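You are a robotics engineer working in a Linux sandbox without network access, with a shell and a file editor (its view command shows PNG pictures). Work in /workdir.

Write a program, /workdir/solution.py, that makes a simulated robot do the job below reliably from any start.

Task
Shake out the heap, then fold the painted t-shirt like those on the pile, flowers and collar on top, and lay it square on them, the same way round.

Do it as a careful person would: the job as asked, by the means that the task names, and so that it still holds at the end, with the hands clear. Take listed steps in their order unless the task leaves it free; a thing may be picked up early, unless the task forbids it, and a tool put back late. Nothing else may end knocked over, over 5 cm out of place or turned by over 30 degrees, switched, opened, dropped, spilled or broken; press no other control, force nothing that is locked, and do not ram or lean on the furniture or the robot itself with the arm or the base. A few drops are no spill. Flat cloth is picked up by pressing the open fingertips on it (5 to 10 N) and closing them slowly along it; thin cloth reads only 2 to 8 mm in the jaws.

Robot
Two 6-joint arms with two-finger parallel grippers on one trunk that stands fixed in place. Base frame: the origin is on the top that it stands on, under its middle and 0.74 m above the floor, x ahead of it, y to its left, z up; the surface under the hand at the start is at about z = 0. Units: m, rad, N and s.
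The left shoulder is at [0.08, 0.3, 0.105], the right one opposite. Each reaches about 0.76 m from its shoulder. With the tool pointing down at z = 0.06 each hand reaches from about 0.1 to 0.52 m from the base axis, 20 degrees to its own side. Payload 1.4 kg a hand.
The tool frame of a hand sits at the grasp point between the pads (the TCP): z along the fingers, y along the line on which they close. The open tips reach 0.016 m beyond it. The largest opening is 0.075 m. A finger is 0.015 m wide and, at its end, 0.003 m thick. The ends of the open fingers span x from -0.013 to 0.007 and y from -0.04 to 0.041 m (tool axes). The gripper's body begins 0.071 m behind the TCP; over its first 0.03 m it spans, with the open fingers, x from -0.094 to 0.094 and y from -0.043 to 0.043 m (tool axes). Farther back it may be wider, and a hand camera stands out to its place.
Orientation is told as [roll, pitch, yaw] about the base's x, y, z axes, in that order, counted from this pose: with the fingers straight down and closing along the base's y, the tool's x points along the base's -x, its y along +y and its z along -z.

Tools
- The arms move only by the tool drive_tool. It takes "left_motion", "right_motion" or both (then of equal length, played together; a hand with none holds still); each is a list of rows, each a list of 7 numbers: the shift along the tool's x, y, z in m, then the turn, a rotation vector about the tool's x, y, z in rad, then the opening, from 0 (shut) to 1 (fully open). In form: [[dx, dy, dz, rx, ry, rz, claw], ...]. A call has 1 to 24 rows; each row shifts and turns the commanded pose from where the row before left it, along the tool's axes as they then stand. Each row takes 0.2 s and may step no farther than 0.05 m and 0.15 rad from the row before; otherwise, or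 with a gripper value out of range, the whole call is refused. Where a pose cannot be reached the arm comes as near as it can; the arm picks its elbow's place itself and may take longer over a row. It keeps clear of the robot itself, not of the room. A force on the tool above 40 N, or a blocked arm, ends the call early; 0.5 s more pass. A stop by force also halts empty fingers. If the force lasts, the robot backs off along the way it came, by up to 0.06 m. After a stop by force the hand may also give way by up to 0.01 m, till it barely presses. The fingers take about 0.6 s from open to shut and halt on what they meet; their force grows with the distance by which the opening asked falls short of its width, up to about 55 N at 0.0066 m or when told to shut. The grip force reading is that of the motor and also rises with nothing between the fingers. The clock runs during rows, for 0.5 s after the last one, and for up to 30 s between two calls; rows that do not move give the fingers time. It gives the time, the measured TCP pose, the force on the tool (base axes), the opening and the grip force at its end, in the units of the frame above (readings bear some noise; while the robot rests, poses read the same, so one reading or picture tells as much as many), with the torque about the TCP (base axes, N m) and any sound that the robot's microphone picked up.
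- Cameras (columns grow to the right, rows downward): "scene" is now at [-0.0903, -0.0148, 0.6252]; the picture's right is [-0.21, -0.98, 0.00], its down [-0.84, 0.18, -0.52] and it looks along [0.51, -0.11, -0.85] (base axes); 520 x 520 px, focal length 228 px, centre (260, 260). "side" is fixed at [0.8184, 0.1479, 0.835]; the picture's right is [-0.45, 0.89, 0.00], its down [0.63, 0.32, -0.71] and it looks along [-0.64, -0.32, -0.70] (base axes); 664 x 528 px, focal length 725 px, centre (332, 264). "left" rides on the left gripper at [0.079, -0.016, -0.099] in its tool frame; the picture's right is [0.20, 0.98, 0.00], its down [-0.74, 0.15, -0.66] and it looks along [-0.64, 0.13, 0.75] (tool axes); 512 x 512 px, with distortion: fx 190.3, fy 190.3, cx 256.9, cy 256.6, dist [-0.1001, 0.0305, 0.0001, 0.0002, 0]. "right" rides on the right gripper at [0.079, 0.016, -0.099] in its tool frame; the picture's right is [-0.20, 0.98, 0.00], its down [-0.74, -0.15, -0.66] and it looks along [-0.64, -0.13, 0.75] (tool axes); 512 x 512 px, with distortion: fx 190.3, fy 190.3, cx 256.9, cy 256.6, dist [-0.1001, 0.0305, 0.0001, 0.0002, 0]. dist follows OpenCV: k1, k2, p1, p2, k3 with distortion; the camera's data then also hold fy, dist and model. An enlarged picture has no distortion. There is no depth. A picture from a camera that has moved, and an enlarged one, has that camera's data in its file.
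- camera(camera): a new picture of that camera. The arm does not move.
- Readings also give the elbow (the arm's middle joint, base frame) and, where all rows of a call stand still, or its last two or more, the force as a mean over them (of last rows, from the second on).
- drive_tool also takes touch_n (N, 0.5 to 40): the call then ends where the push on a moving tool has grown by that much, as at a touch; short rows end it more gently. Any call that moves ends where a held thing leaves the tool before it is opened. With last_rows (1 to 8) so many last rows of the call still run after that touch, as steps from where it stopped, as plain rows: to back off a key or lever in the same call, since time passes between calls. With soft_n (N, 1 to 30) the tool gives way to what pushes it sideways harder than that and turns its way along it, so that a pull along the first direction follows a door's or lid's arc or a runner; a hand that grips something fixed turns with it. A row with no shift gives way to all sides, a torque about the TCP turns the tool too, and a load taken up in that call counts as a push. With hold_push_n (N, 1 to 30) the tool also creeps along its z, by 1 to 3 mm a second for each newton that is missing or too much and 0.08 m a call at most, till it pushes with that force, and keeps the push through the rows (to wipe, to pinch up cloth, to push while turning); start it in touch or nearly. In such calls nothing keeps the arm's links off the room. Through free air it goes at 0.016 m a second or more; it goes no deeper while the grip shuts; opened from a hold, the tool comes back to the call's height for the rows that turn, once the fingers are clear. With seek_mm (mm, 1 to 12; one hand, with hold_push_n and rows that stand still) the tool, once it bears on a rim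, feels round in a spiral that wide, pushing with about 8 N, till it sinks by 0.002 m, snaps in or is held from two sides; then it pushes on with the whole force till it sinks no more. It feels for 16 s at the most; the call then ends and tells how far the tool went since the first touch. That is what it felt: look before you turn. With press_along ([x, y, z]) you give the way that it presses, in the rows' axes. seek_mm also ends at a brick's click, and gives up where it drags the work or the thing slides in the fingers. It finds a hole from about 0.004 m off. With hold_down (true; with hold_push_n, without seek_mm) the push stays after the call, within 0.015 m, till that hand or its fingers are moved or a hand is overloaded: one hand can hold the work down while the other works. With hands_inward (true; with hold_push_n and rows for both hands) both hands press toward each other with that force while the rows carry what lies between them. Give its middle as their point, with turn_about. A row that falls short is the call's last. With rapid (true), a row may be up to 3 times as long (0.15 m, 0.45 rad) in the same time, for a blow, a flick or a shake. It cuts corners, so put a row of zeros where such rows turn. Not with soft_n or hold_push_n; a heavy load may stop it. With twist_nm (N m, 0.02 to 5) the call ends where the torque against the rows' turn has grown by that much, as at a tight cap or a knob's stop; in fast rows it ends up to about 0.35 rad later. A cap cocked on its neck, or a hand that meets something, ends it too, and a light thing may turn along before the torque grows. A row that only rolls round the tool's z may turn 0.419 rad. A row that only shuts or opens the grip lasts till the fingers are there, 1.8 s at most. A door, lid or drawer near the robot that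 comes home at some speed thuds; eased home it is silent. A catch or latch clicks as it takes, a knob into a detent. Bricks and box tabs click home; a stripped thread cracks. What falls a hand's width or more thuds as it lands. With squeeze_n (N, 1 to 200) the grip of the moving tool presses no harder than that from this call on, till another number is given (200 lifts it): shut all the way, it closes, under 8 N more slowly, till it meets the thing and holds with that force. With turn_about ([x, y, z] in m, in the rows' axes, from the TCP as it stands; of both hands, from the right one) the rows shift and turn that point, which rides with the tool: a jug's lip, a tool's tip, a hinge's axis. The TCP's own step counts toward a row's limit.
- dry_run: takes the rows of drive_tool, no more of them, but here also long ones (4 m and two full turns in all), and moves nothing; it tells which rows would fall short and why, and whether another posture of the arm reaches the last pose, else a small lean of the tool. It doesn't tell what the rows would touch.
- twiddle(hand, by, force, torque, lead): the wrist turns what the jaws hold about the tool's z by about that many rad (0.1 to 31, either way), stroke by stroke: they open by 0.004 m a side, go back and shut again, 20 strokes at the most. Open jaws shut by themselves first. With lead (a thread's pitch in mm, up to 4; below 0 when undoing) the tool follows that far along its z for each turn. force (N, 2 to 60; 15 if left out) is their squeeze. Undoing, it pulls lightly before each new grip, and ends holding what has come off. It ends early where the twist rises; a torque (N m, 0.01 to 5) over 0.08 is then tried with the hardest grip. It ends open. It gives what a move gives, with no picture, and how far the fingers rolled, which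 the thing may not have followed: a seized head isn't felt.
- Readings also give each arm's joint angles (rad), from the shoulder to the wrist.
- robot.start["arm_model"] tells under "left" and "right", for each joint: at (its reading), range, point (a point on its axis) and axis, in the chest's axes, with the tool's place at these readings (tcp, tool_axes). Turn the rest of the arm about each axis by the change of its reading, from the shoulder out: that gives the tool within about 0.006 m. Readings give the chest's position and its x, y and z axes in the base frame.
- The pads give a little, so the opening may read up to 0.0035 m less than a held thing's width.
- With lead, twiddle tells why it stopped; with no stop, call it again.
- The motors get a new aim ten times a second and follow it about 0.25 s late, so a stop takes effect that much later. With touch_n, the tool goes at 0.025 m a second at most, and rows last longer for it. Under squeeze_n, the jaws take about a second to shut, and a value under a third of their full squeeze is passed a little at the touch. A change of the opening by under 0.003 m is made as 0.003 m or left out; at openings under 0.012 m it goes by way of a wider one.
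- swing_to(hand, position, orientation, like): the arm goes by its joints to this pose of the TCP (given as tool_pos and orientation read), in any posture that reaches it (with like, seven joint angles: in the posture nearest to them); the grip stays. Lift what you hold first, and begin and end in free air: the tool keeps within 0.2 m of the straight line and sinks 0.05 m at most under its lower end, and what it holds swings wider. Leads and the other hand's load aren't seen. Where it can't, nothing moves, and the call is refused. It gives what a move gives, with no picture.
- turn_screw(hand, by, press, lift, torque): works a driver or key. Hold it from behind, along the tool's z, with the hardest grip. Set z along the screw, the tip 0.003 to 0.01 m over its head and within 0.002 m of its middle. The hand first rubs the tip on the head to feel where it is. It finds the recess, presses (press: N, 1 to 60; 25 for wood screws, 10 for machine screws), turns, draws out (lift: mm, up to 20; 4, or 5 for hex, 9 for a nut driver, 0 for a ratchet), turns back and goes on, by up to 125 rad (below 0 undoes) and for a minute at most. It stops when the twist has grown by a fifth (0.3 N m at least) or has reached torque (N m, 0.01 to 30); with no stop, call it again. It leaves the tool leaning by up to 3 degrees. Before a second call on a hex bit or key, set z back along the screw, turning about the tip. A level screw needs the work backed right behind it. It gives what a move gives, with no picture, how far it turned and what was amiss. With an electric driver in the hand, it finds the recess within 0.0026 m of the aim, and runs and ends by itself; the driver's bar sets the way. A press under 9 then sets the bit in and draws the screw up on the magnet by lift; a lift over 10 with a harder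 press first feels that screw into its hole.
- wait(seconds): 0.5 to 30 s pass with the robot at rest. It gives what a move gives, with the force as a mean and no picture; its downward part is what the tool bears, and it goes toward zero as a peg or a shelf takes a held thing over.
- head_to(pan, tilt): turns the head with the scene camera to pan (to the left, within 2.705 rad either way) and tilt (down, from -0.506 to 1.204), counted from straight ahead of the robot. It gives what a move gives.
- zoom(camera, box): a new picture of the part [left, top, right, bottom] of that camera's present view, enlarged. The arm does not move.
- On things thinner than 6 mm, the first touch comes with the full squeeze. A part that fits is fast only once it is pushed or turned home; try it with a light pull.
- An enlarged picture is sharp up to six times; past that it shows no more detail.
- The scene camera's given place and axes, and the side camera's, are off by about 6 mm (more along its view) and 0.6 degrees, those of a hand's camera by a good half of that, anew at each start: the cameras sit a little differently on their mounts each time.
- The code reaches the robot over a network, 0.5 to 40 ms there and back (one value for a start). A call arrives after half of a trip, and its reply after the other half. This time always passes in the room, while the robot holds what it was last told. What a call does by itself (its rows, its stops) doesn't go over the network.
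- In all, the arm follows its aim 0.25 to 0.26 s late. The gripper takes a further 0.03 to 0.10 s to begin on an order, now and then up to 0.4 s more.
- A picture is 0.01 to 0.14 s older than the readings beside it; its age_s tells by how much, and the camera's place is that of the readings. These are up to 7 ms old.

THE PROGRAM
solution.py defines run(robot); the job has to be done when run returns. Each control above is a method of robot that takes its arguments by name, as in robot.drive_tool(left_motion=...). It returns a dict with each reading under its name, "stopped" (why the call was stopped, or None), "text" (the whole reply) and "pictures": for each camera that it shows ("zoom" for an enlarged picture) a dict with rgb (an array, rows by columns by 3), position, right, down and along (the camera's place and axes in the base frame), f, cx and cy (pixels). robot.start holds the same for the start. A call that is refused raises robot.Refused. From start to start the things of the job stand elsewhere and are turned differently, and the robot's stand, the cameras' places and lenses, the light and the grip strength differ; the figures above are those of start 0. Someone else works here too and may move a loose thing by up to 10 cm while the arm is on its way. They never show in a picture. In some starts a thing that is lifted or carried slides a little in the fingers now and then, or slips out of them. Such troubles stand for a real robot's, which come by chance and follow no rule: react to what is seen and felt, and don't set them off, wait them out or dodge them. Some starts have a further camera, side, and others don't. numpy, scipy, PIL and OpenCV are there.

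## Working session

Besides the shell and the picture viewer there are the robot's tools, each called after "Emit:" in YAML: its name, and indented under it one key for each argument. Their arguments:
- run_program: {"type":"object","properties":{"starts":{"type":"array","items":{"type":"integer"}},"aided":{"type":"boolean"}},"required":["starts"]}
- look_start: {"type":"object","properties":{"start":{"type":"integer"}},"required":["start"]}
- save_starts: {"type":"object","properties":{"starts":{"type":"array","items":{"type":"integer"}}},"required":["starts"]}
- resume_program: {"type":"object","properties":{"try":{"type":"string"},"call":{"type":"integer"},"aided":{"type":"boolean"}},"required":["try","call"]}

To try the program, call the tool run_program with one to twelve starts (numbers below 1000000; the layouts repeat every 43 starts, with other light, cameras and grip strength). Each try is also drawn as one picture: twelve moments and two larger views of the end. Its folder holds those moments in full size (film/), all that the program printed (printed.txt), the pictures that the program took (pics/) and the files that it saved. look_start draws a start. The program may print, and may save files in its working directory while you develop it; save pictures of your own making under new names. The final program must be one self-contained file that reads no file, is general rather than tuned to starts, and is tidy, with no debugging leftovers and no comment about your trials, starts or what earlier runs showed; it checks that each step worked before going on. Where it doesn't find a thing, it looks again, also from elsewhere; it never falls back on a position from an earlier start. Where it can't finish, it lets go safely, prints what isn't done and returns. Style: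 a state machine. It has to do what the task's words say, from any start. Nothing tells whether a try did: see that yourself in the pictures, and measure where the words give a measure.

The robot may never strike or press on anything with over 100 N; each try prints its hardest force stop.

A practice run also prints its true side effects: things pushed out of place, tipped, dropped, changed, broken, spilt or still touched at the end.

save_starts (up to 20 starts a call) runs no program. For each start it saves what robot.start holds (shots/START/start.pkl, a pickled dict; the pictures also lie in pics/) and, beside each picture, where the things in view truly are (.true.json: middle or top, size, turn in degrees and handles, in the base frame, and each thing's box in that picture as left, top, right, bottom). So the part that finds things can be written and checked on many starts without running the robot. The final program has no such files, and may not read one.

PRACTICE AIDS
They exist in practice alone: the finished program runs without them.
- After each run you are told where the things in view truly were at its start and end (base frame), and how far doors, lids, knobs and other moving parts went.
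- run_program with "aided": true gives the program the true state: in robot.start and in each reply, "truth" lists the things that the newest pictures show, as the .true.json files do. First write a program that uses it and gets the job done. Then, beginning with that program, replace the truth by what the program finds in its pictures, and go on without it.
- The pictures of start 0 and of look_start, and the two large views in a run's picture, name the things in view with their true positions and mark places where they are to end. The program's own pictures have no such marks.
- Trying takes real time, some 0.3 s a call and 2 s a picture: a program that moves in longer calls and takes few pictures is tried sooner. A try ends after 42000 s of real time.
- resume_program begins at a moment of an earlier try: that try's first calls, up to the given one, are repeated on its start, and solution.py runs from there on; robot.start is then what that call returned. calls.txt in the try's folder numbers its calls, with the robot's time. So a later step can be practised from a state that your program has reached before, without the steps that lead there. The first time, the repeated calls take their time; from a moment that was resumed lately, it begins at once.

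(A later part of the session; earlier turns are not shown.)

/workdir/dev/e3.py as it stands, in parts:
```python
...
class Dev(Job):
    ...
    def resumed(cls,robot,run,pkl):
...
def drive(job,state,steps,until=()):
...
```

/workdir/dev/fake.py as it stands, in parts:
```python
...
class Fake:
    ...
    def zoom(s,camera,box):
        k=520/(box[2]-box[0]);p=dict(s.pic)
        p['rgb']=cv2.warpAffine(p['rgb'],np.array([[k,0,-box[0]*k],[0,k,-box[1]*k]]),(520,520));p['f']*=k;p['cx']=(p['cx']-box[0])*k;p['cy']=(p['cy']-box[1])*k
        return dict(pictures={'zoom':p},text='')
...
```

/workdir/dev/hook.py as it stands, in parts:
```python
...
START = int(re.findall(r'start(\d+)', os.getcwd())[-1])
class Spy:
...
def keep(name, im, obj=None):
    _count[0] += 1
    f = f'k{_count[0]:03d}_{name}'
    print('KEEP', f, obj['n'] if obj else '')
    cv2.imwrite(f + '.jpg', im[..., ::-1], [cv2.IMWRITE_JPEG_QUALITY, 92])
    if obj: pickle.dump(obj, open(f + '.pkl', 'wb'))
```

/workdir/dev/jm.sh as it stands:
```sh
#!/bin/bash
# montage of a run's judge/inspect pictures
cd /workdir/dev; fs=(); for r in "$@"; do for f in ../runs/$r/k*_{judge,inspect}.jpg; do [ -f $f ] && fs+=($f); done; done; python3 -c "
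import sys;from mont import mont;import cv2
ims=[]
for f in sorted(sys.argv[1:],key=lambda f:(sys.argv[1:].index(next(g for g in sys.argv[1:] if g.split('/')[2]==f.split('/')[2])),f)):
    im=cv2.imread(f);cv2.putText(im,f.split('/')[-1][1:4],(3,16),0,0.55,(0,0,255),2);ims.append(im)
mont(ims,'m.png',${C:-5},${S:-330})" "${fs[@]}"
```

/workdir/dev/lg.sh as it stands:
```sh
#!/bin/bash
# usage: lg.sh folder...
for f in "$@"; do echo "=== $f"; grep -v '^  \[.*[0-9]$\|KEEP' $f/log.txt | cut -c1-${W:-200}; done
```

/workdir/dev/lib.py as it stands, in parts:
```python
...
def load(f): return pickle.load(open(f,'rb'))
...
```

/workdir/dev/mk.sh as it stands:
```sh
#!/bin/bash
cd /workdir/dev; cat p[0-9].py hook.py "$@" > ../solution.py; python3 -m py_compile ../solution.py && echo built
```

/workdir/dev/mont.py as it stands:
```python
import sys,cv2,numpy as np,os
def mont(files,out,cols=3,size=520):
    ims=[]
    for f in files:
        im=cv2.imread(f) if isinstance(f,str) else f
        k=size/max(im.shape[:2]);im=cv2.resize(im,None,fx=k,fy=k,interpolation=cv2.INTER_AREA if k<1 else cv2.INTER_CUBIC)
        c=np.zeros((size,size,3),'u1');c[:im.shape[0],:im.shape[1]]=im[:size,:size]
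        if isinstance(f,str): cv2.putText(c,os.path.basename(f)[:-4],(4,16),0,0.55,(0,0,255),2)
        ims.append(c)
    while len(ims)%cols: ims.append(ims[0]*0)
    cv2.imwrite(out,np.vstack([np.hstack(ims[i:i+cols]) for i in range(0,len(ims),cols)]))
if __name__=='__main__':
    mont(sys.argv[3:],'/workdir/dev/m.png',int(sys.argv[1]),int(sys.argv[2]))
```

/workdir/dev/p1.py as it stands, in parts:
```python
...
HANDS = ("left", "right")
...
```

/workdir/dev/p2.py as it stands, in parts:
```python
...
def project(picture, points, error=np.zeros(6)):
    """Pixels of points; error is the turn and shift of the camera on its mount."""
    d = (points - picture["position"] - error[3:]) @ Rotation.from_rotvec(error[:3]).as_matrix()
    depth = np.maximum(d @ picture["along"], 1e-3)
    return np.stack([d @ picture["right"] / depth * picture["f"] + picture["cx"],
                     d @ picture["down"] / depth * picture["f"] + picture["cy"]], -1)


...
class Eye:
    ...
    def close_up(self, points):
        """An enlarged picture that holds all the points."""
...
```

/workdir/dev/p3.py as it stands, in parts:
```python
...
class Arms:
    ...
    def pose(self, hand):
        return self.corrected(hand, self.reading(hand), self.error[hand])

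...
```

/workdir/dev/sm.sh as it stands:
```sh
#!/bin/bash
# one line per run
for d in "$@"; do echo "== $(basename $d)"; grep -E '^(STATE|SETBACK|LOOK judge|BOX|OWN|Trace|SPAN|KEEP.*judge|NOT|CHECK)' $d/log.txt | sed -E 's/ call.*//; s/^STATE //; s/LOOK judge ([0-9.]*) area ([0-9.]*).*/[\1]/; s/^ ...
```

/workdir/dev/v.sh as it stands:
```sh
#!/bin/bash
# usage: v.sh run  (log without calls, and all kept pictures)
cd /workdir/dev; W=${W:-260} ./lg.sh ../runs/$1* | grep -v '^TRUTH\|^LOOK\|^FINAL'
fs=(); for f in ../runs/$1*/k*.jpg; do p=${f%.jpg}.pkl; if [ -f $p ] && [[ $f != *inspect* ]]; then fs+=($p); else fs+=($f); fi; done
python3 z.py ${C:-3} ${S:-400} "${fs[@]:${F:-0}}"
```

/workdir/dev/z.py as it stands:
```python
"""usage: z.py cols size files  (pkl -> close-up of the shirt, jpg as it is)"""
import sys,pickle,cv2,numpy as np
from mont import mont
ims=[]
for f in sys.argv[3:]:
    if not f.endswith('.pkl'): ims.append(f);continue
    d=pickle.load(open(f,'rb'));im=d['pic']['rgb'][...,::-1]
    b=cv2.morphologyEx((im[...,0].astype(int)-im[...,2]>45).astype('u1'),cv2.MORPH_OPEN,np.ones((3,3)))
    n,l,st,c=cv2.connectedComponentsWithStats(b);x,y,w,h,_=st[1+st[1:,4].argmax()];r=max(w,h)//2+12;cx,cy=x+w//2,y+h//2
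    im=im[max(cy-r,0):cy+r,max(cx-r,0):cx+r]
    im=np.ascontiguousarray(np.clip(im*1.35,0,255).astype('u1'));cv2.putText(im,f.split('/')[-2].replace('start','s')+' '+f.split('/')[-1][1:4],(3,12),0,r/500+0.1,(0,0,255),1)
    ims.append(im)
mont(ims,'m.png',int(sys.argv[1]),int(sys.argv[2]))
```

View /workdir/dev/m.png

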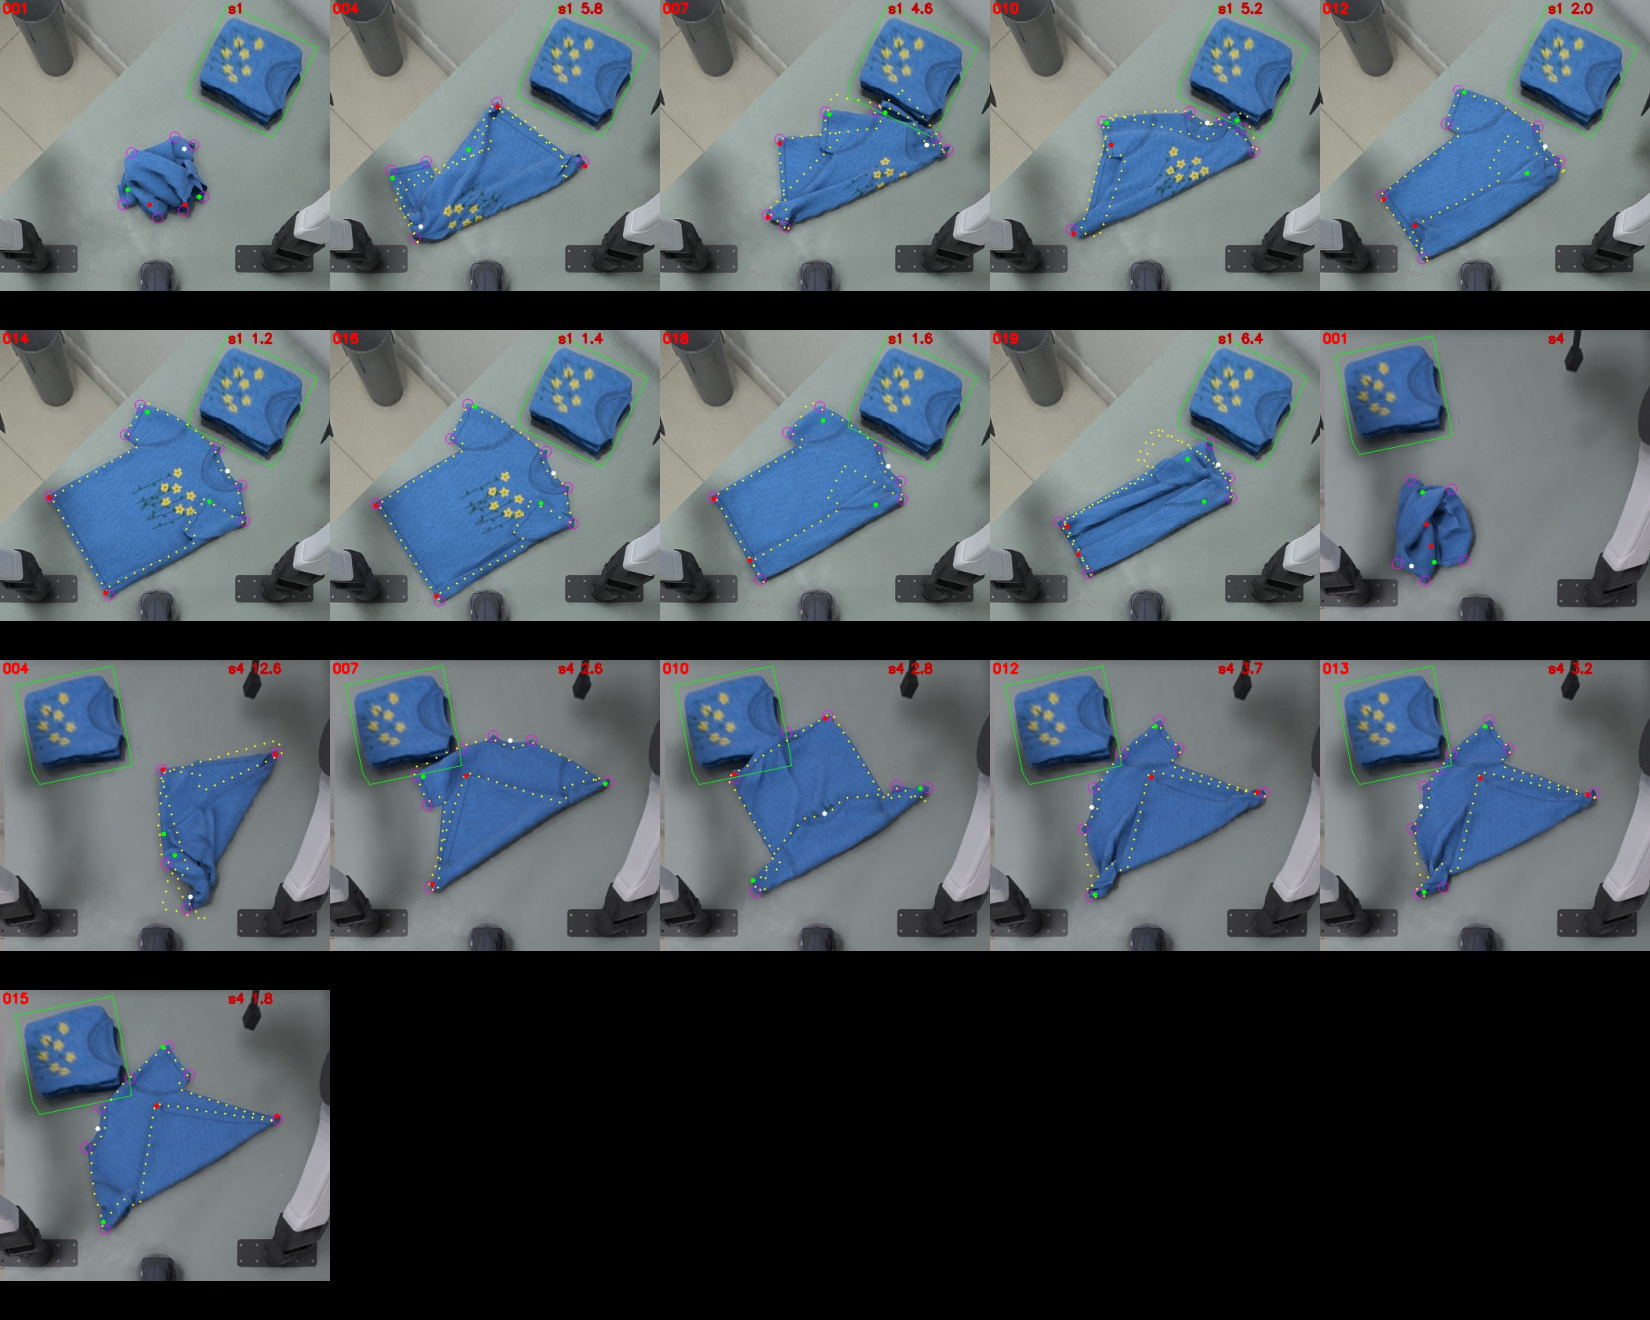

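```bash
cd /workdir/dev; C=6 S=300 ./jm.sh 060_start5 060_start8 060_start13 060_start17
```

```text
(no output)
```

View /workdir/dev/m.png

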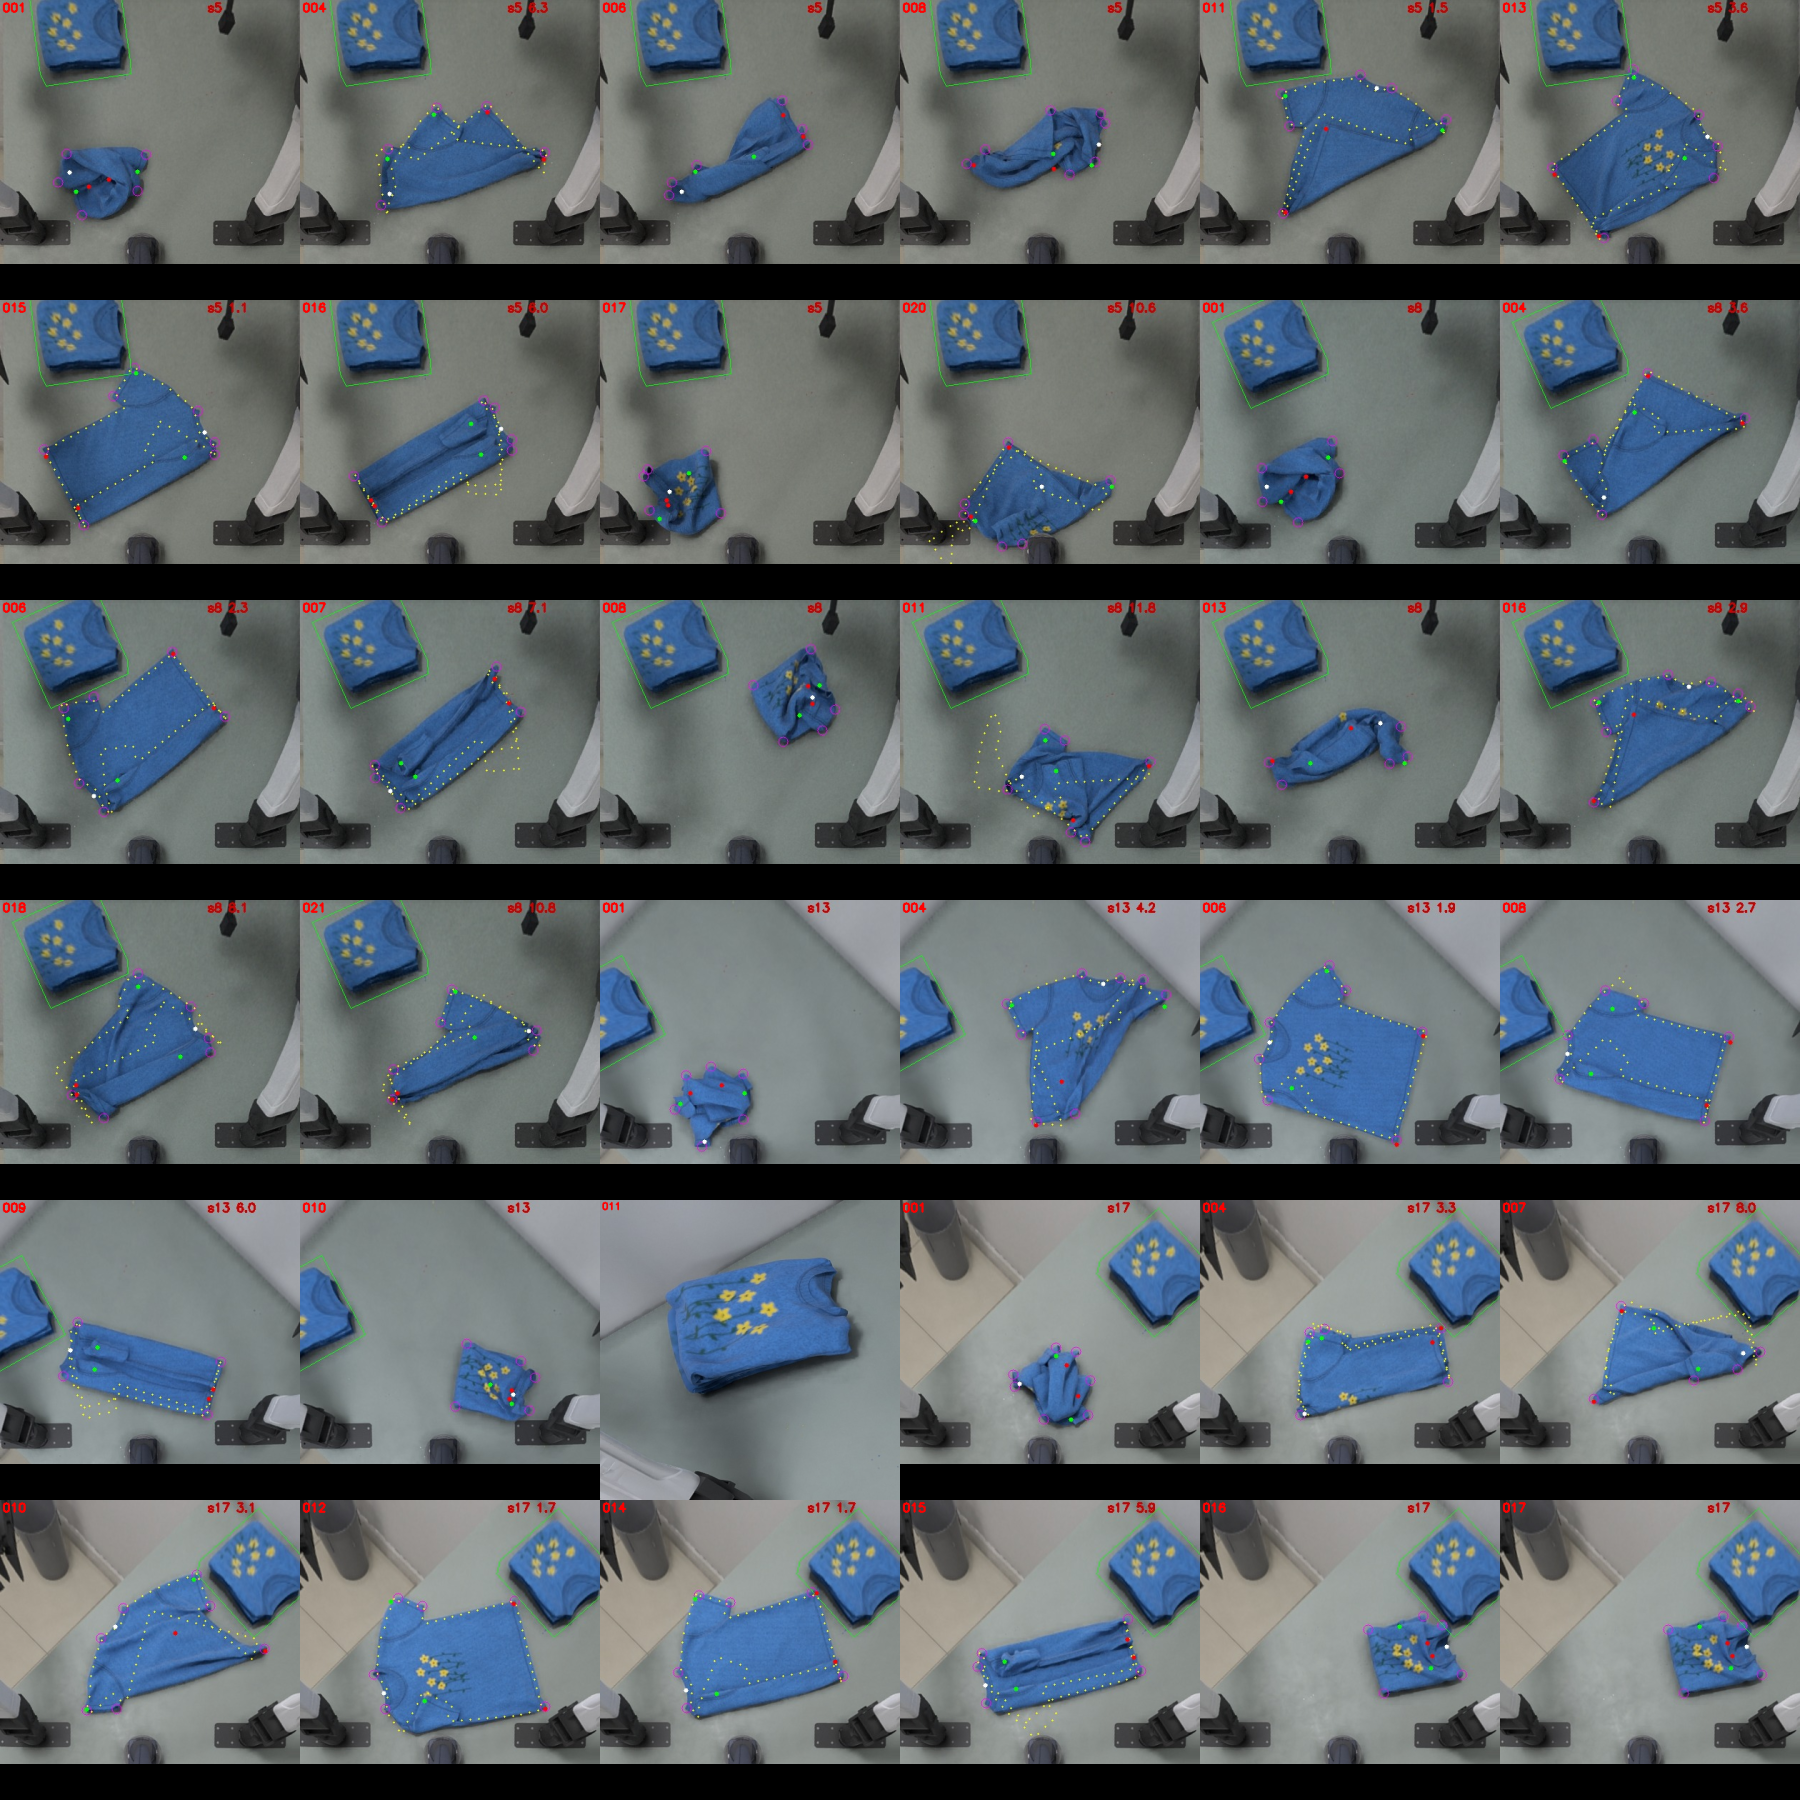

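```bash
cd /workdir/dev; R=../runs/060_start; python3 z.py 4 440 ${R}5/k016_judge.pkl ${R}8/k007_judge.pkl ${R}13/k009_judge.pkl ${R}17/k015_judge.pkl ${R}5/k017_judge.pkl ${R}8/k008_judge.pkl ${R}13/k010_judge.pkl ${R}17/k016_judge.pkl; for s in 5 8 13 17; do echo == $s; awk '/^STATE fold_half/{p=1} /^STATE judge/{p=0} p' ${R}$s/log.txt | cut -c1-230; done
```

```text
== 5
STATE fold_half call 175 t 308.8 wall 1715
  course 2.4 7.6 0.013 [[0.4, 0.3, 0.6], [0.0, 0.3, -1.7]]
  course 3.6 10.3 0.016 [[0.6, -0.0, -0.0], [-0.0, -0.3, 1.5]]
  course 4.5 5.7 0.012 [[0.4, 0.5, 0.8], [-0.2, -0.5, 1.1]]
PINCH {'left': (array([ 0.414, -0.126]), array([0.41, 0.33, 0.64])), 'right': (array([ 0.315, -0.179]), array([ 0.03,  0.31, -1.67]))}
  [176 drive_tool wall 3 dt 5.8 t 314.6] L [0.4063, -0.1149, 0.0727] F[1.0, 0.3, -0.6] w 0.0301 R [0.3096, -0.1799, 0.0737] F[0.2, 0.4, 1.4] w 0.0304
  [lag [ 1. -0. -5.] [-2.  0. -3.] tip [ 0.412 -0.126  0.06 ] [ 0.317 -0.179  0.058] 0
  [177 drive_tool wall 7 dt 1.7 t 316.3] L [0.4051, -0.1134, 0.0179] F[4.3, -2.9, 9.3] w 0.0301 R [0.3042, -0.1788, 0.0172] F[-2.0, -1.4, 9.4] w 0.0304
  [lag [ -9.  16. -41.] [ -8.   3. -19.] tip [ 0.411 -0.124  0.005] [ 0.312 -0.177  0.001] 0
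  [178 drive_tool wall 21 dt 2.3 t 318.6] L [0.4017, -0.1137, 0.017] F[-3.3, 4.2, 7.9] w 0.0022 R [0.3021, -0.1817, 0.0169] F[-0.2, 0.5, 9.2] w 0.0026
  [lag [ -6.  19. -43.] [ -7.   7. -20.] tip [ 0.408 -0.125  0.004] [ 0.31  -0.18   0.001] 0
  [179 drive_tool wall 12 dt 1.3 t 319.9] L [0.4044, -0.1156, 0.0382] F[3.3, -4.0, 0.2] w 0.0022 R [0.3047, -0.1815, 0.0413] F[-1.5, -0.6, -1.5] w 0.0026
  [lag [4. 0. 0.] [ 1.  2. -0.] tip [ 0.41  -0.126  0.025] [ 0.312 -0.18   0.025] 0
  [180 drive_tool wall 37 dt 4.9 t 324.8] L [0.2079, 0.2266, 0.0988] F[1.6, -0.6, 0.8] w 0.0022 R [0.1124, 0.1498, 0.0971] F[-0.2, 6.3, 1.9] w 0.0026
  [lag [-0.  1. -3.] [ 1.  3. -0.] tip [0.217 0.221 0.086] [0.114 0.16  0.083] 0
  faults [0.014, 0.013] {'left': array([0.21, 0.24, 0.03]), 'right': array([0.1 , 0.18, 0.03])}
  [181 drive_tool wall 13 dt 1.3 t 326.1] L [0.2018, 0.2461, 0.052] F[1.2, -0.2, 1.4] w 0.0022 R [0.1078, 0.163, 0.047] F[0.6, -2.6, 1.2] w 0.0026
  [lag [-1. -1. -3.] [-1.  2. -2.] tip [0.208 0.24  0.038] [0.105 0.179 0.037] 0
  [182 drive_tool wall 15 dt 1.7 t 327.8] L [0.1998, 0.259, 0.0789] F[0.1, -2.7, -1.0] w 0.0298 R [0.1104, 0.154, 0.0741] F[-0.9, -0.9, -1.8] w 0.0304
  [lag [ 1.  1. -0.] [1. 0. 2.] tip [0.204 0.253 0.064] [0.108 0.169 0.064] 0
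== 8
STATE fold_half call 105 t 150.0 wall 621
  course 1.6 5.8 0.0 [[-0.3, -0.1, 0.3], [0.4, -0.1, -0.3]]
PINCH {'left': (array([0.235, 0.179]), array([-0.3 , -0.08,  0.26])), 'right': (array([0.146, 0.107]), array([ 0.4 , -0.14, -0.31]))}
  [106 drive_tool wall 2 dt 4.2 t 154.2] L [0.2392, 0.1696, 0.0713] F[-0.2, 0.7, 0.5] w 0.0304 R [0.1493, 0.1001, 0.07] F[-0.3, -2.6, -0.9] w 0.0302
  [lag [-0.  2. -3.] [-2.  0. -0.] tip [0.236 0.177 0.058] [0.148 0.107 0.055] 0
  [107 drive_tool wall 10 dt 1.7 t 155.9] L [0.2387, 0.17, 0.0187] F[0.6, -3.1, 12.1] w 0.0304 R [0.1469, 0.1005, 0.0212] F[1.1, 0.6, 12.0] w 0.0299
  [lag [  9.  -7. -22.] [ -5. -21. -30.] tip [0.235 0.178 0.006] [0.145 0.107 0.006] 0
  [108 drive_tool wall 21 dt 2.4 t 158.3] L [0.24, 0.1728, 0.0188] F[1.0, -1.7, 12.8] w 0.0055 R [0.1509, 0.1051, 0.0212] F[0.3, -0.9, 11.4] w 0.0034
  [lag [  8. -11. -24.] [-10. -28. -33.] tip [0.236 0.181 0.006] [0.149 0.112 0.006] 0
  [109 drive_tool wall 10 dt 1.1 t 159.4] L [0.2346, 0.1726, 0.0372] F[-2.3, 2.3, -1.4] w 0.0044 R [0.1498, 0.1028, 0.0347] F[0.6, 0.9, -1.3] w 0.0023
  [lag [4. 1. 1.] [-5. -2.  5.] tip [0.231 0.18  0.024] [0.148 0.11  0.02 ] 0
  [110 drive_tool wall 41 dt 4.9 t 164.3] L [0.4756, -0.1253, 0.0984] F[-8.6, 5.1, -2.0] w 0.0029 R [0.3982, -0.2085, 0.0999] F[-2.0, 0.3, -1.2] w 0.0023
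  [lag [10.  2. -2.] [-6. -4. -1.] tip [ 0.477 -0.133  0.085] [ 0.398 -0.203  0.084] 0
  [111 drive_tool wall 12 dt 1.1 t 165.4] L [0.4898, -0.1435, 0.0533] F[3.2, -4.6, 0.8] w 0.0029 R [0.4097, -0.2291, 0.0516] F[5.8, 0.7, 1.9] w 0.0023
  [lag [15.  5. -5.] [-12.  -6.  -3.] tip [ 0.493 -0.15   0.039] [ 0.409 -0.221  0.037] 0
  [112 drive_tool wall 13 dt 1.8 t 167.2] L [0.4968, -0.1256, 0.0744] F[-6.0, 2.9, -1.5] w 0.0296 R [0.4026, -0.2427, 0.0799] F[-3.2, 1.3, -1.0] w 0.0299
  [lag [3. 1. 3.] [-1. -2. -0.] tip [ 0.5   -0.132  0.06 ] [ 0.401 -0.235  0.065] 0
== 13
STATE fold_half call 122 t 200.1 wall 808
  course 2.2 2.5 0.0 [[0.0, -0.2, 1.8], [0.5, -0.2, -0.4]]
  course 5.2 4.7 0.0 [[0.0, -0.0, 0.9], [0.7, 0.1, 0.1]]
  course 7.2 3.9 0.002 [[0.0, -0.0, -1.7], [0.5, -0.5, -0.7]]
PINCH {'left': (array([0.245, 0.214]), array([ 0.04, -0.21,  1.77])), 'right': (array([0.352, 0.185]), array([ 0.47, -0.23, -0.42]))}
  [123 drive_tool wall 4 dt 7.2 t 207.3] L [0.2383, 0.203, 0.0683] F[-1.6, 2.5, -2.0] w 0.0299 R [0.3567, 0.1634, 0.0671] F[-6.0, -7.5, -1.7] w 0.0296
  [lag [ 2. -3.  1.] [-2.  2. -3.] tip [0.243 0.216 0.054] [0.354 0.184 0.058] 0
  [124 drive_tool wall 11 dt 1.8 t 209.1] L [0.241, 0.1969, 0.0184] F[-3.0, -0.1, 15.0] w 0.0298 R [0.3552, 0.1652, 0.0144] F[3.8, 4.0, 8.4] w 0.0296
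  [lag [ -8.  -2. -17.] [-13. -20. -44.] tip [0.246 0.21  0.004] [0.352 0.185 0.005] 0
  [125 drive_tool wall 26 dt 2.4 t 211.5] L [0.247, 0.1942, 0.0186] F[-1.2, -0.4, 14.9] w 0.0029 R [0.351, 0.1668, 0.0137] F[0.4, 0.3, 10.0] w 0.0032
  [lag [-16.   1. -18.] [-10. -24. -46.] tip [0.253 0.207 0.004] [0.348 0.187 0.004] 0
  [126 drive_tool wall 14 dt 1.3 t 212.8] L [0.2462, 0.1961, 0.0396] F[0.9, 0.3, -1.6] w 0.0023 R [0.3482, 0.1659, 0.0311] F[-6.1, -7.1, -1.9] w 0.003
  [lag [-5.  2.  0.] [6. 1. 4.] tip [0.252 0.209 0.025] [0.345 0.186 0.021] 0
  [127 drive_tool wall 43 dt 4.9 t 217.7] L [0.1284, -0.1679, 0.1018] F[1.5, -6.2, 1.0] w 0.0023 R [0.2347, -0.2064, 0.0925] F[-1.5, 1.8, 0.1] w 0.003
  [lag [-8.  1. -1.] [ 7. -2. -1.] tip [ 0.143 -0.165  0.083] [ 0.241 -0.193  0.083] 0
  [128 drive_tool wall 12 dt 1.1 t 218.8] L [0.125, -0.1889, 0.0632] F[1.0, -0.4, 0.6] w 0.0023 R [0.2282, -0.2225, 0.0478] F[-1.3, 0.8, 0.7] w 0.003
  [lag [-9.  4. -9.] [ 7. -4. -2.] tip [ 0.138 -0.187  0.044] [ 0.235 -0.21   0.037] 0
  [129 drive_tool wall 20 dt 1.8 t 220.6] L [0.1195, -0.1752, 0.0822] F[-1.2, 3.3, -1.3] w 0.0304 R [0.2321, -0.2427, 0.0732] F[-0.8, 1.5, -1.7] w 0.0295
  [lag [-2. -0.  3.] [ 1. -2. -0.] tip [ 0.131 -0.173  0.063] [ 0.239 -0.231  0.061] 0
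== 17
STATE fold_half call 175 t 271.2 wall 1345
  course 1.7 2.8 0.0 [[-0.1, -0.2, 1.3], [0.3, -0.0, -0.1]]
  course 1.8 3.7 0.0 [[0.0, -0.0, 0.8], [0.1, -0.5, 1.8]]
  course 2.0 3.6 0.0 [[-0.1, -0.1, 0.5], [0.5, -0.0, -0.1]]
  course 2.5 3.5 0.0 [[-0.0, -0.1, -1.6], [0.1, -0.5, 1.8]]
PINCH {'left': (array([0.148, 0.142]), array([-0.05, -0.2 ,  1.32])), 'right': (array([0.259, 0.168]), array([ 0.31, -0.04, -0.13]))}
  [176 drive_tool wall 4 dt 7.4 t 278.6] L [0.1439, 0.1353, 0.0743] F[-1.3, 0.2, 1.1] w 0.0296 R [0.258, 0.1684, 0.0766] F[3.1, 7.2, 2.2] w 0.0304
  [lag [ 1.  3. -3.] [-0.  1. -3.] tip [0.147 0.139 0.058] [0.26  0.167 0.058] 0
  [177 drive_tool wall 14 dt 1.8 t 280.4] L [0.143, 0.1356, 0.022] F[-3.3, 0.9, 15.2] w 0.0296 R [0.2582, 0.1683, 0.0258] F[-1.9, -2.4, 10.6] w 0.0304
  [lag [ -5.   2. -18.] [ -8. -13. -37.] tip [0.147 0.139 0.006] [0.26  0.167 0.008] 0
  [178 drive_tool wall 28 dt 2.3 t 282.7] L [0.1494, 0.1306, 0.022] F[-1.3, -1.8, 14.4] w 0.0027 R [0.2605, 0.1678, 0.0257] F[-0.2, -2.8, 9.1] w 0.0027
  [lag [-12.   7. -19.] [-11. -14. -39.] tip [0.154 0.133 0.006] [0.263 0.166 0.007] 0
  [179 drive_tool wall 16 dt 1.1 t 283.8] L [0.1462, 0.1404, 0.0413] F[1.4, 3.0, -1.4] w 0.0027 R [0.2573, 0.1672, 0.043] F[1.0, -0.7, 0.4] w 0.0027
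  [lag [-1.  1. -1.] [-0.  4.  0.] tip [0.15  0.144 0.026] [0.259 0.165 0.025] 0
  [180 drive_tool wall 52 dt 4.8 t 288.6] L [0.2367, -0.2361, 0.1024] F[0.3, 0.6, 0.4] w 0.0023 R [0.3492, -0.228, 0.0961] F[0.8, -0.3, 0.7] w 0.0023
  [lag [-0. -4. -4.] [ 4.  1. -2.] tip [ 0.239 -0.243  0.086] [ 0.351 -0.219  0.084] 0
  [181 drive_tool wall 12 dt 1.2 t 289.8] L [0.2427, -0.2608, 0.0549] F[-1.7, 8.9, -0.7] w 0.0023 R [0.3572, -0.2446, 0.0457] F[-1.5, 0.6, 2.1] w 0.0023
  [lag [-2. -2. -7.] [ 5.  1. -0.] tip [ 0.244 -0.268  0.039] [ 0.36  -0.236  0.034] 0
  [182 drive_tool wall 17 dt 1.9 t 291.7] L [0.241, -0.2503, 0.1003] F[-0.5, 1.5, -1.4] w 0.0296 R [0.3517, -0.2825, 0.0944] F[-1.8, 1.2, -1.6] w 0.03
  [lag [-0.  1.  7.] [3. 0. 3.] tip [ 0.242 -0.257  0.084] [ 0.354 -0.273  0.083] 0
```

View /workdir/dev/m.png

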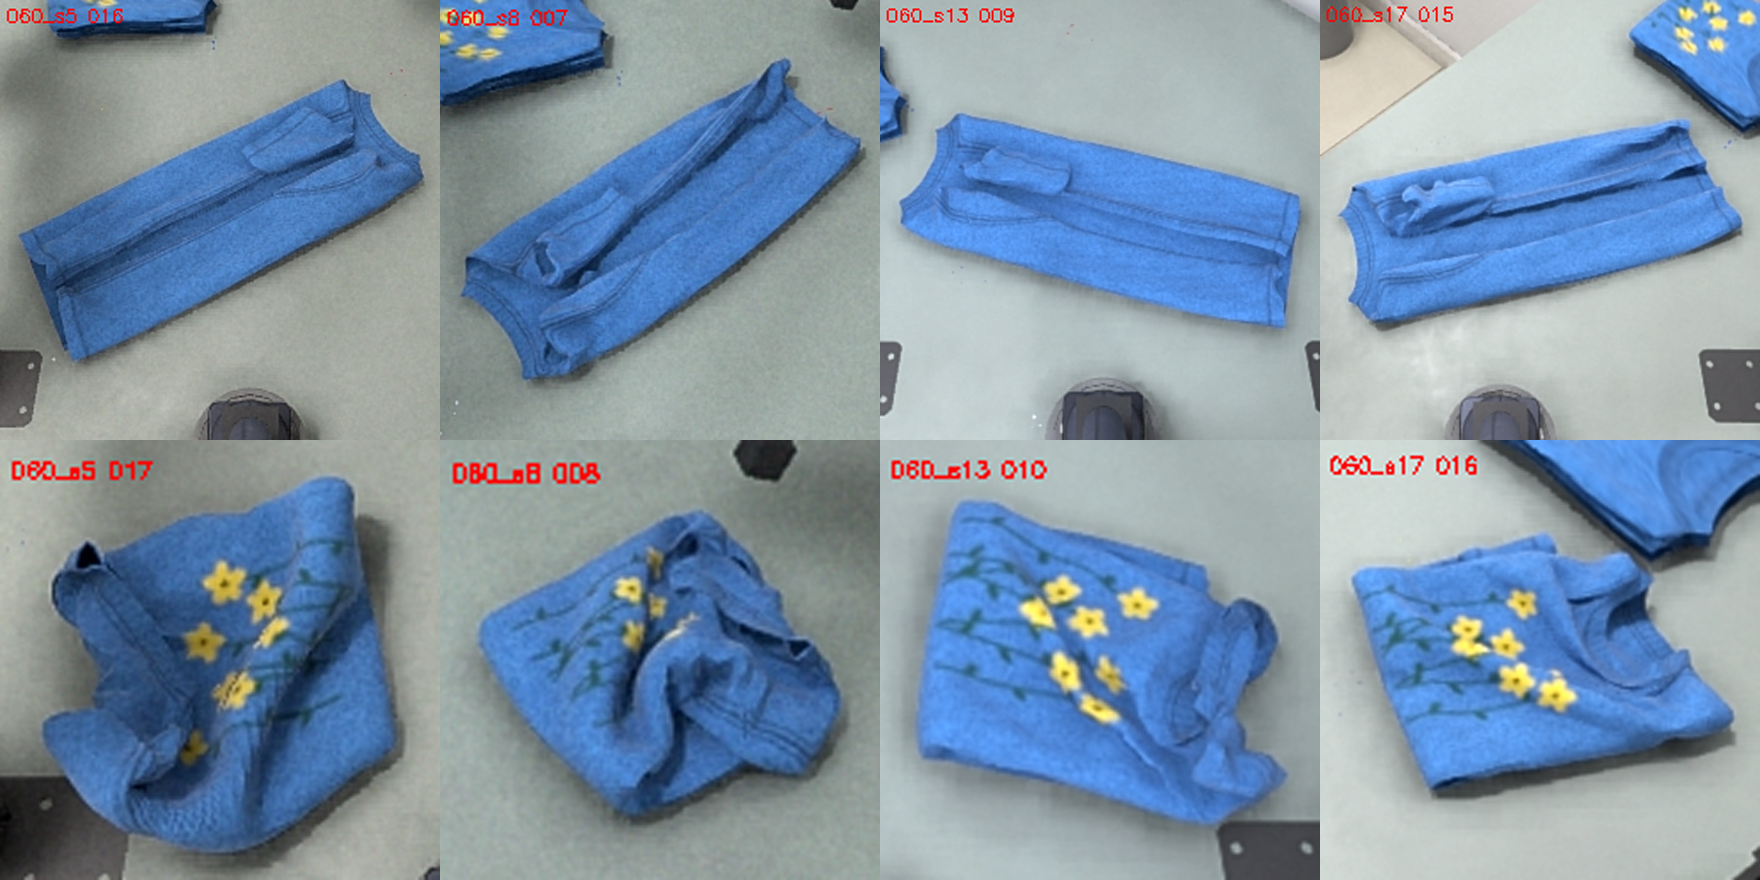

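```bash
cd /workdir/dev; diff <(sed -n '/def fold(/,/def put_down/p' old_p4c.txt) <(sed -n '/def fold(/,/def put_down/p' p4.py); diff <(sed -n '/def fold_half(/,/def stack/p' old_p5c.txt) <(sed -n '/def fold_half(/,/def stack/p' p5.py); grep -l "STATE fold_half" ../runs/0[45]*/log.txt | tr '\n' ' '; ./sm.sh ../runs/060_start{5,8,13,17,1,4} | cut -c1-900; for s in 1 4 5 8 13 17; do ls ../shots/$s/pics | grep -c side.png; done
```

```text
13c13
<         grips, legs = self.best_course(choices, course)
---
>         grips, goals = self.best_course(choices, course)
15,16c15,16
<         self.arms.move(*legs[:-1])
<         self.arms.move_true(legs[-1:])
---
>         self.arms.move(*through(goals[:-1]))
>         self.arms.move_true(through(goals[-1:]))
../runs/040_start21/log.txt ../runs/041_start21/log.txt ../runs/042_start21/log.txt ../runs/043_start21/log.txt ../runs/044_start21/log.txt ../runs/045_start21/log.txt ../runs/046_start21/log.txt ../runs/054_start11/log.txt ../runs/054_start7/log.txt == 060_start5
survey [] k1@58 shake_out lay_across sp0.42 [6.3] k4@81 spread sp0.4 [] k6@95 shake_out lay_across SETBACK the arms have no clear way recover [] k8@115 shake_out lay_across sp0.489 [1.5] k11@139 spread sp0.4 [3.6] k13@152 spread sp0.377 [1.1] k15@166 fold_side [6.0] k16@175 BOX [0.261 0.025] 210.0 [0.169 0.425 0.966] fold_half [] k17@184 BOX [0.169 0.166] 13.0 [0.213 0.186 0.846] shake_out lay_across sp0.377 [10.6] k20@207 shake_out 
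== 060_start8
survey [] k1@58 shake_out lay_across sp0.464 [3.6] k4@82 spread sp0.381 [2.3] k6@96 fold_side [7.1] k7@105 BOX [ 0.316 -0.016] 39.0 [0.175 0.431 0.921] fold_half [] k8@114 BOX [ 0.438 -0.143] 207.0 [0.215 0.207 0.855] shake_out lay_across sp0.277 [11.8] k11@135 shake_out lay_across SETBACK the arms have no clear way recover [] k13@153 shake_out lay_across sp0.491 [2.9] k16@176 spread sp0.389 [8.1] k18@190 shake_out lay_across sp0.45 [10.8] k21@213 
== 060_start13
survey [] k1@63 shake_out lay_across sp0.42 [4.2] k4@86 spread sp0.399 [1.9] k6@99 spread sp0.4 [2.7] k8@113 fold_side [6.0] k9@122 BOX [0.24  0.005] 345.0 [0.171 0.422 0.968] fold_half [] k10@131 BOX [ 0.203 -0.142] 166.0 [0.177 0.21  0.884] stack inspect OWN corners [[89, -92, 46], [122, 117, 25], [-60, 142, 37], [-74, -93, 62]] neck [3, 124, 21] hem,cuffs [[-6, 62, 51], [32, 58, 53], [56, 73, 58], [-4, 8, 49]] top 0.088 est [-5, -6, 0] 
== 060_start17
survey [] k1@67 shake_out lay_across sp0.425 [3.3] k4@90 spread rehang shake_out lay_across sp0.482 [8.0] k7@114 shake_out lay_across sp0.5 [3.1] k10@138 spread sp0.387 [1.7] k12@151 spread sp0.41 [1.7] k14@166 fold_side [5.9] k15@175 BOX [ 0.25  -0.044] 14.0 [0.178 0.427 0.963] fold_half [] k16@184 BOX [ 0.284 -0.193] 193.0 [0.189 0.224 0.905] stack SETBACK the arms have no clear way recover [] k17@185 BOX [ 0.284 -0.193] 193.0 [0.189 0.224 0.905] stack SETBACK the arms have no clear way recover 
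== 060_start1
survey [] k1@66 shake_out lay_across sp0.458 [5.8] k4@90 spread rehang shake_out lay_across sp0.485 [4.6] k7@114 spread rehang shake_out lay_across sp0.5 [5.2] k10@138 spread sp0.367 [2.0] k12@152 spread sp0.42 [1.2] k14@166 spread sp0.391 [1.4] k16@178 spread sp0.414 [1.6] k18@193 fold_side [6.4] k19@202 BOX [ 0.261 -0.001] 209.0 [0.163 0.427 0.963] shake_out 
== 060_start4
survey [] k1@62 shake_out lay_across sp0.42 [12.6] k4@85 shake_out lay_across sp0.5 [2.6] k7@108 spread rehang shake_out lay_across sp0.499 [2.8] k10@132 spread rehang lay_across sp0.5 [3.7] k12@147 spread rehang SETBACK a hand holds no cloth recover [3.2] k13@154 spread rehang lay_across sp0.5 [1.8] k15@169 spread 
1
1
1
1
1
1
```

```bash
cd /workdir/dev; cat > film.py <<'E'
def film(s,name='film',r=0.13):
    p=np.mean([s.arms.pose(h)[0] for h in HANDS],0);p[2]=p[2]/2
    pts=np.array([p+[x,y,z] for x in(-r,r) for y in(-r,r) for z in(-0.02,0.06)])
    keep(name,s.eye.close_up(pts)['rgb'])
    if 'side' in FIRST:
        px=project(FIRST['side'],pts);h=np.ptp(px,axis=0).max()/2;m=np.clip((px.min(0)+px.max(0))/2,h,[664-h,528-h])
        keep(name+'s',s.robot.zoom(camera='side',box=[float(v) for v in (*(m-h),*(m+h))])['pictures']['zoom']['rgb'])
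try: FIRST=pickle.load(open(f'/workdir/shots/{START}/start.pkl','rb'))['pictures']
except Exception: FIRST={}
E
cat > r.py <<'E'
class X(Dev):
    def pinch(s,*a,**k):
        super().pinch(*a,**k);film(s)
        mv=s.arms.move
        def move(*legs):
            for part in (legs[:2],legs[2:4],legs[4:]): mv(*part);film(s)
        s.arms.move=move
    def release(s,*a,**k):
        film(s);del s.arms.move;super().release(*a,**k);film(s)
def run(robot):
    job=X.resumed(Spy(robot),'060_start8','k007_judge')
    drive(job,job.judge,3)
E
./mk.sh e3.py film.py r.py
```

```text
built
```

Emit:
resume_program:
  try: "060_start8"
  call: 104
  aided: true

```text
start 8: the program ran to its end; ended at 173 s after 24 calls; force stops 0; side effects: none; picture: runs/061_start8/film.png
truly, at the start (base frame, m): painted t-shirt middle [0.215, 0.107, 0.027], its own corners (two of the hem, then the upper outer ends) [[0.225, 0.104, 0.001], [0.183, 0.145, 0.001], [0.155, 0.174, 0.002], [0.279, 0.041, 0.001]], the middle of its top edge [0.197, 0.213, 0.003], 24% lying open; folded blue t-shirt middle [0.56, 0.184, 0.031], turned -155.0 degrees; folded blue t-shirt middle [0.568, 0.182, 0.01], turned -158.0 degrees
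truly, at the end (base frame, m): painted t-shirt middle [0.412, -0.134, 0.019], its own corners (two of the hem, then the upper outer ends) [[0.488, -0.169, 0.014], [0.428, -0.191, 0.005], [0.337, -0.115, 0.008], [0.47, -0.2, 0.001]], the middle of its top edge [0.444, -0.195, 0.029], 24% lying open; folded blue t-shirt middle [0.56, 0.184, 0.031], turned -155.0 degrees; folded blue t-shirt middle [0.568, 0.182, 0.01], turned -158.0 degrees
```

```bash
cd /workdir/dev; C=5 S=350 ./v.sh 061
```

```text
=== ../runs/061_start8
STATE judge call 105 t 0 wall 2
BOX [ 0.316 -0.016] 39.0 [0.175 0.431 0.922]
STATE fold_half call 106 t 0 wall 3
  course 1.6 5.8 0.0 [[-0.3, -0.1, 0.3], [0.4, -0.1, -0.3]]
PINCH {'left': (array([0.235, 0.179]), array([-0.3 , -0.08,  0.26])), 'right': (array([0.146, 0.107]), array([ 0.4 , -0.14, -0.31]))}
STATE judge call 127 t 170.4 wall 118
BOX [ 0.428 -0.139] 209.0 [0.188 0.22  0.886]
```

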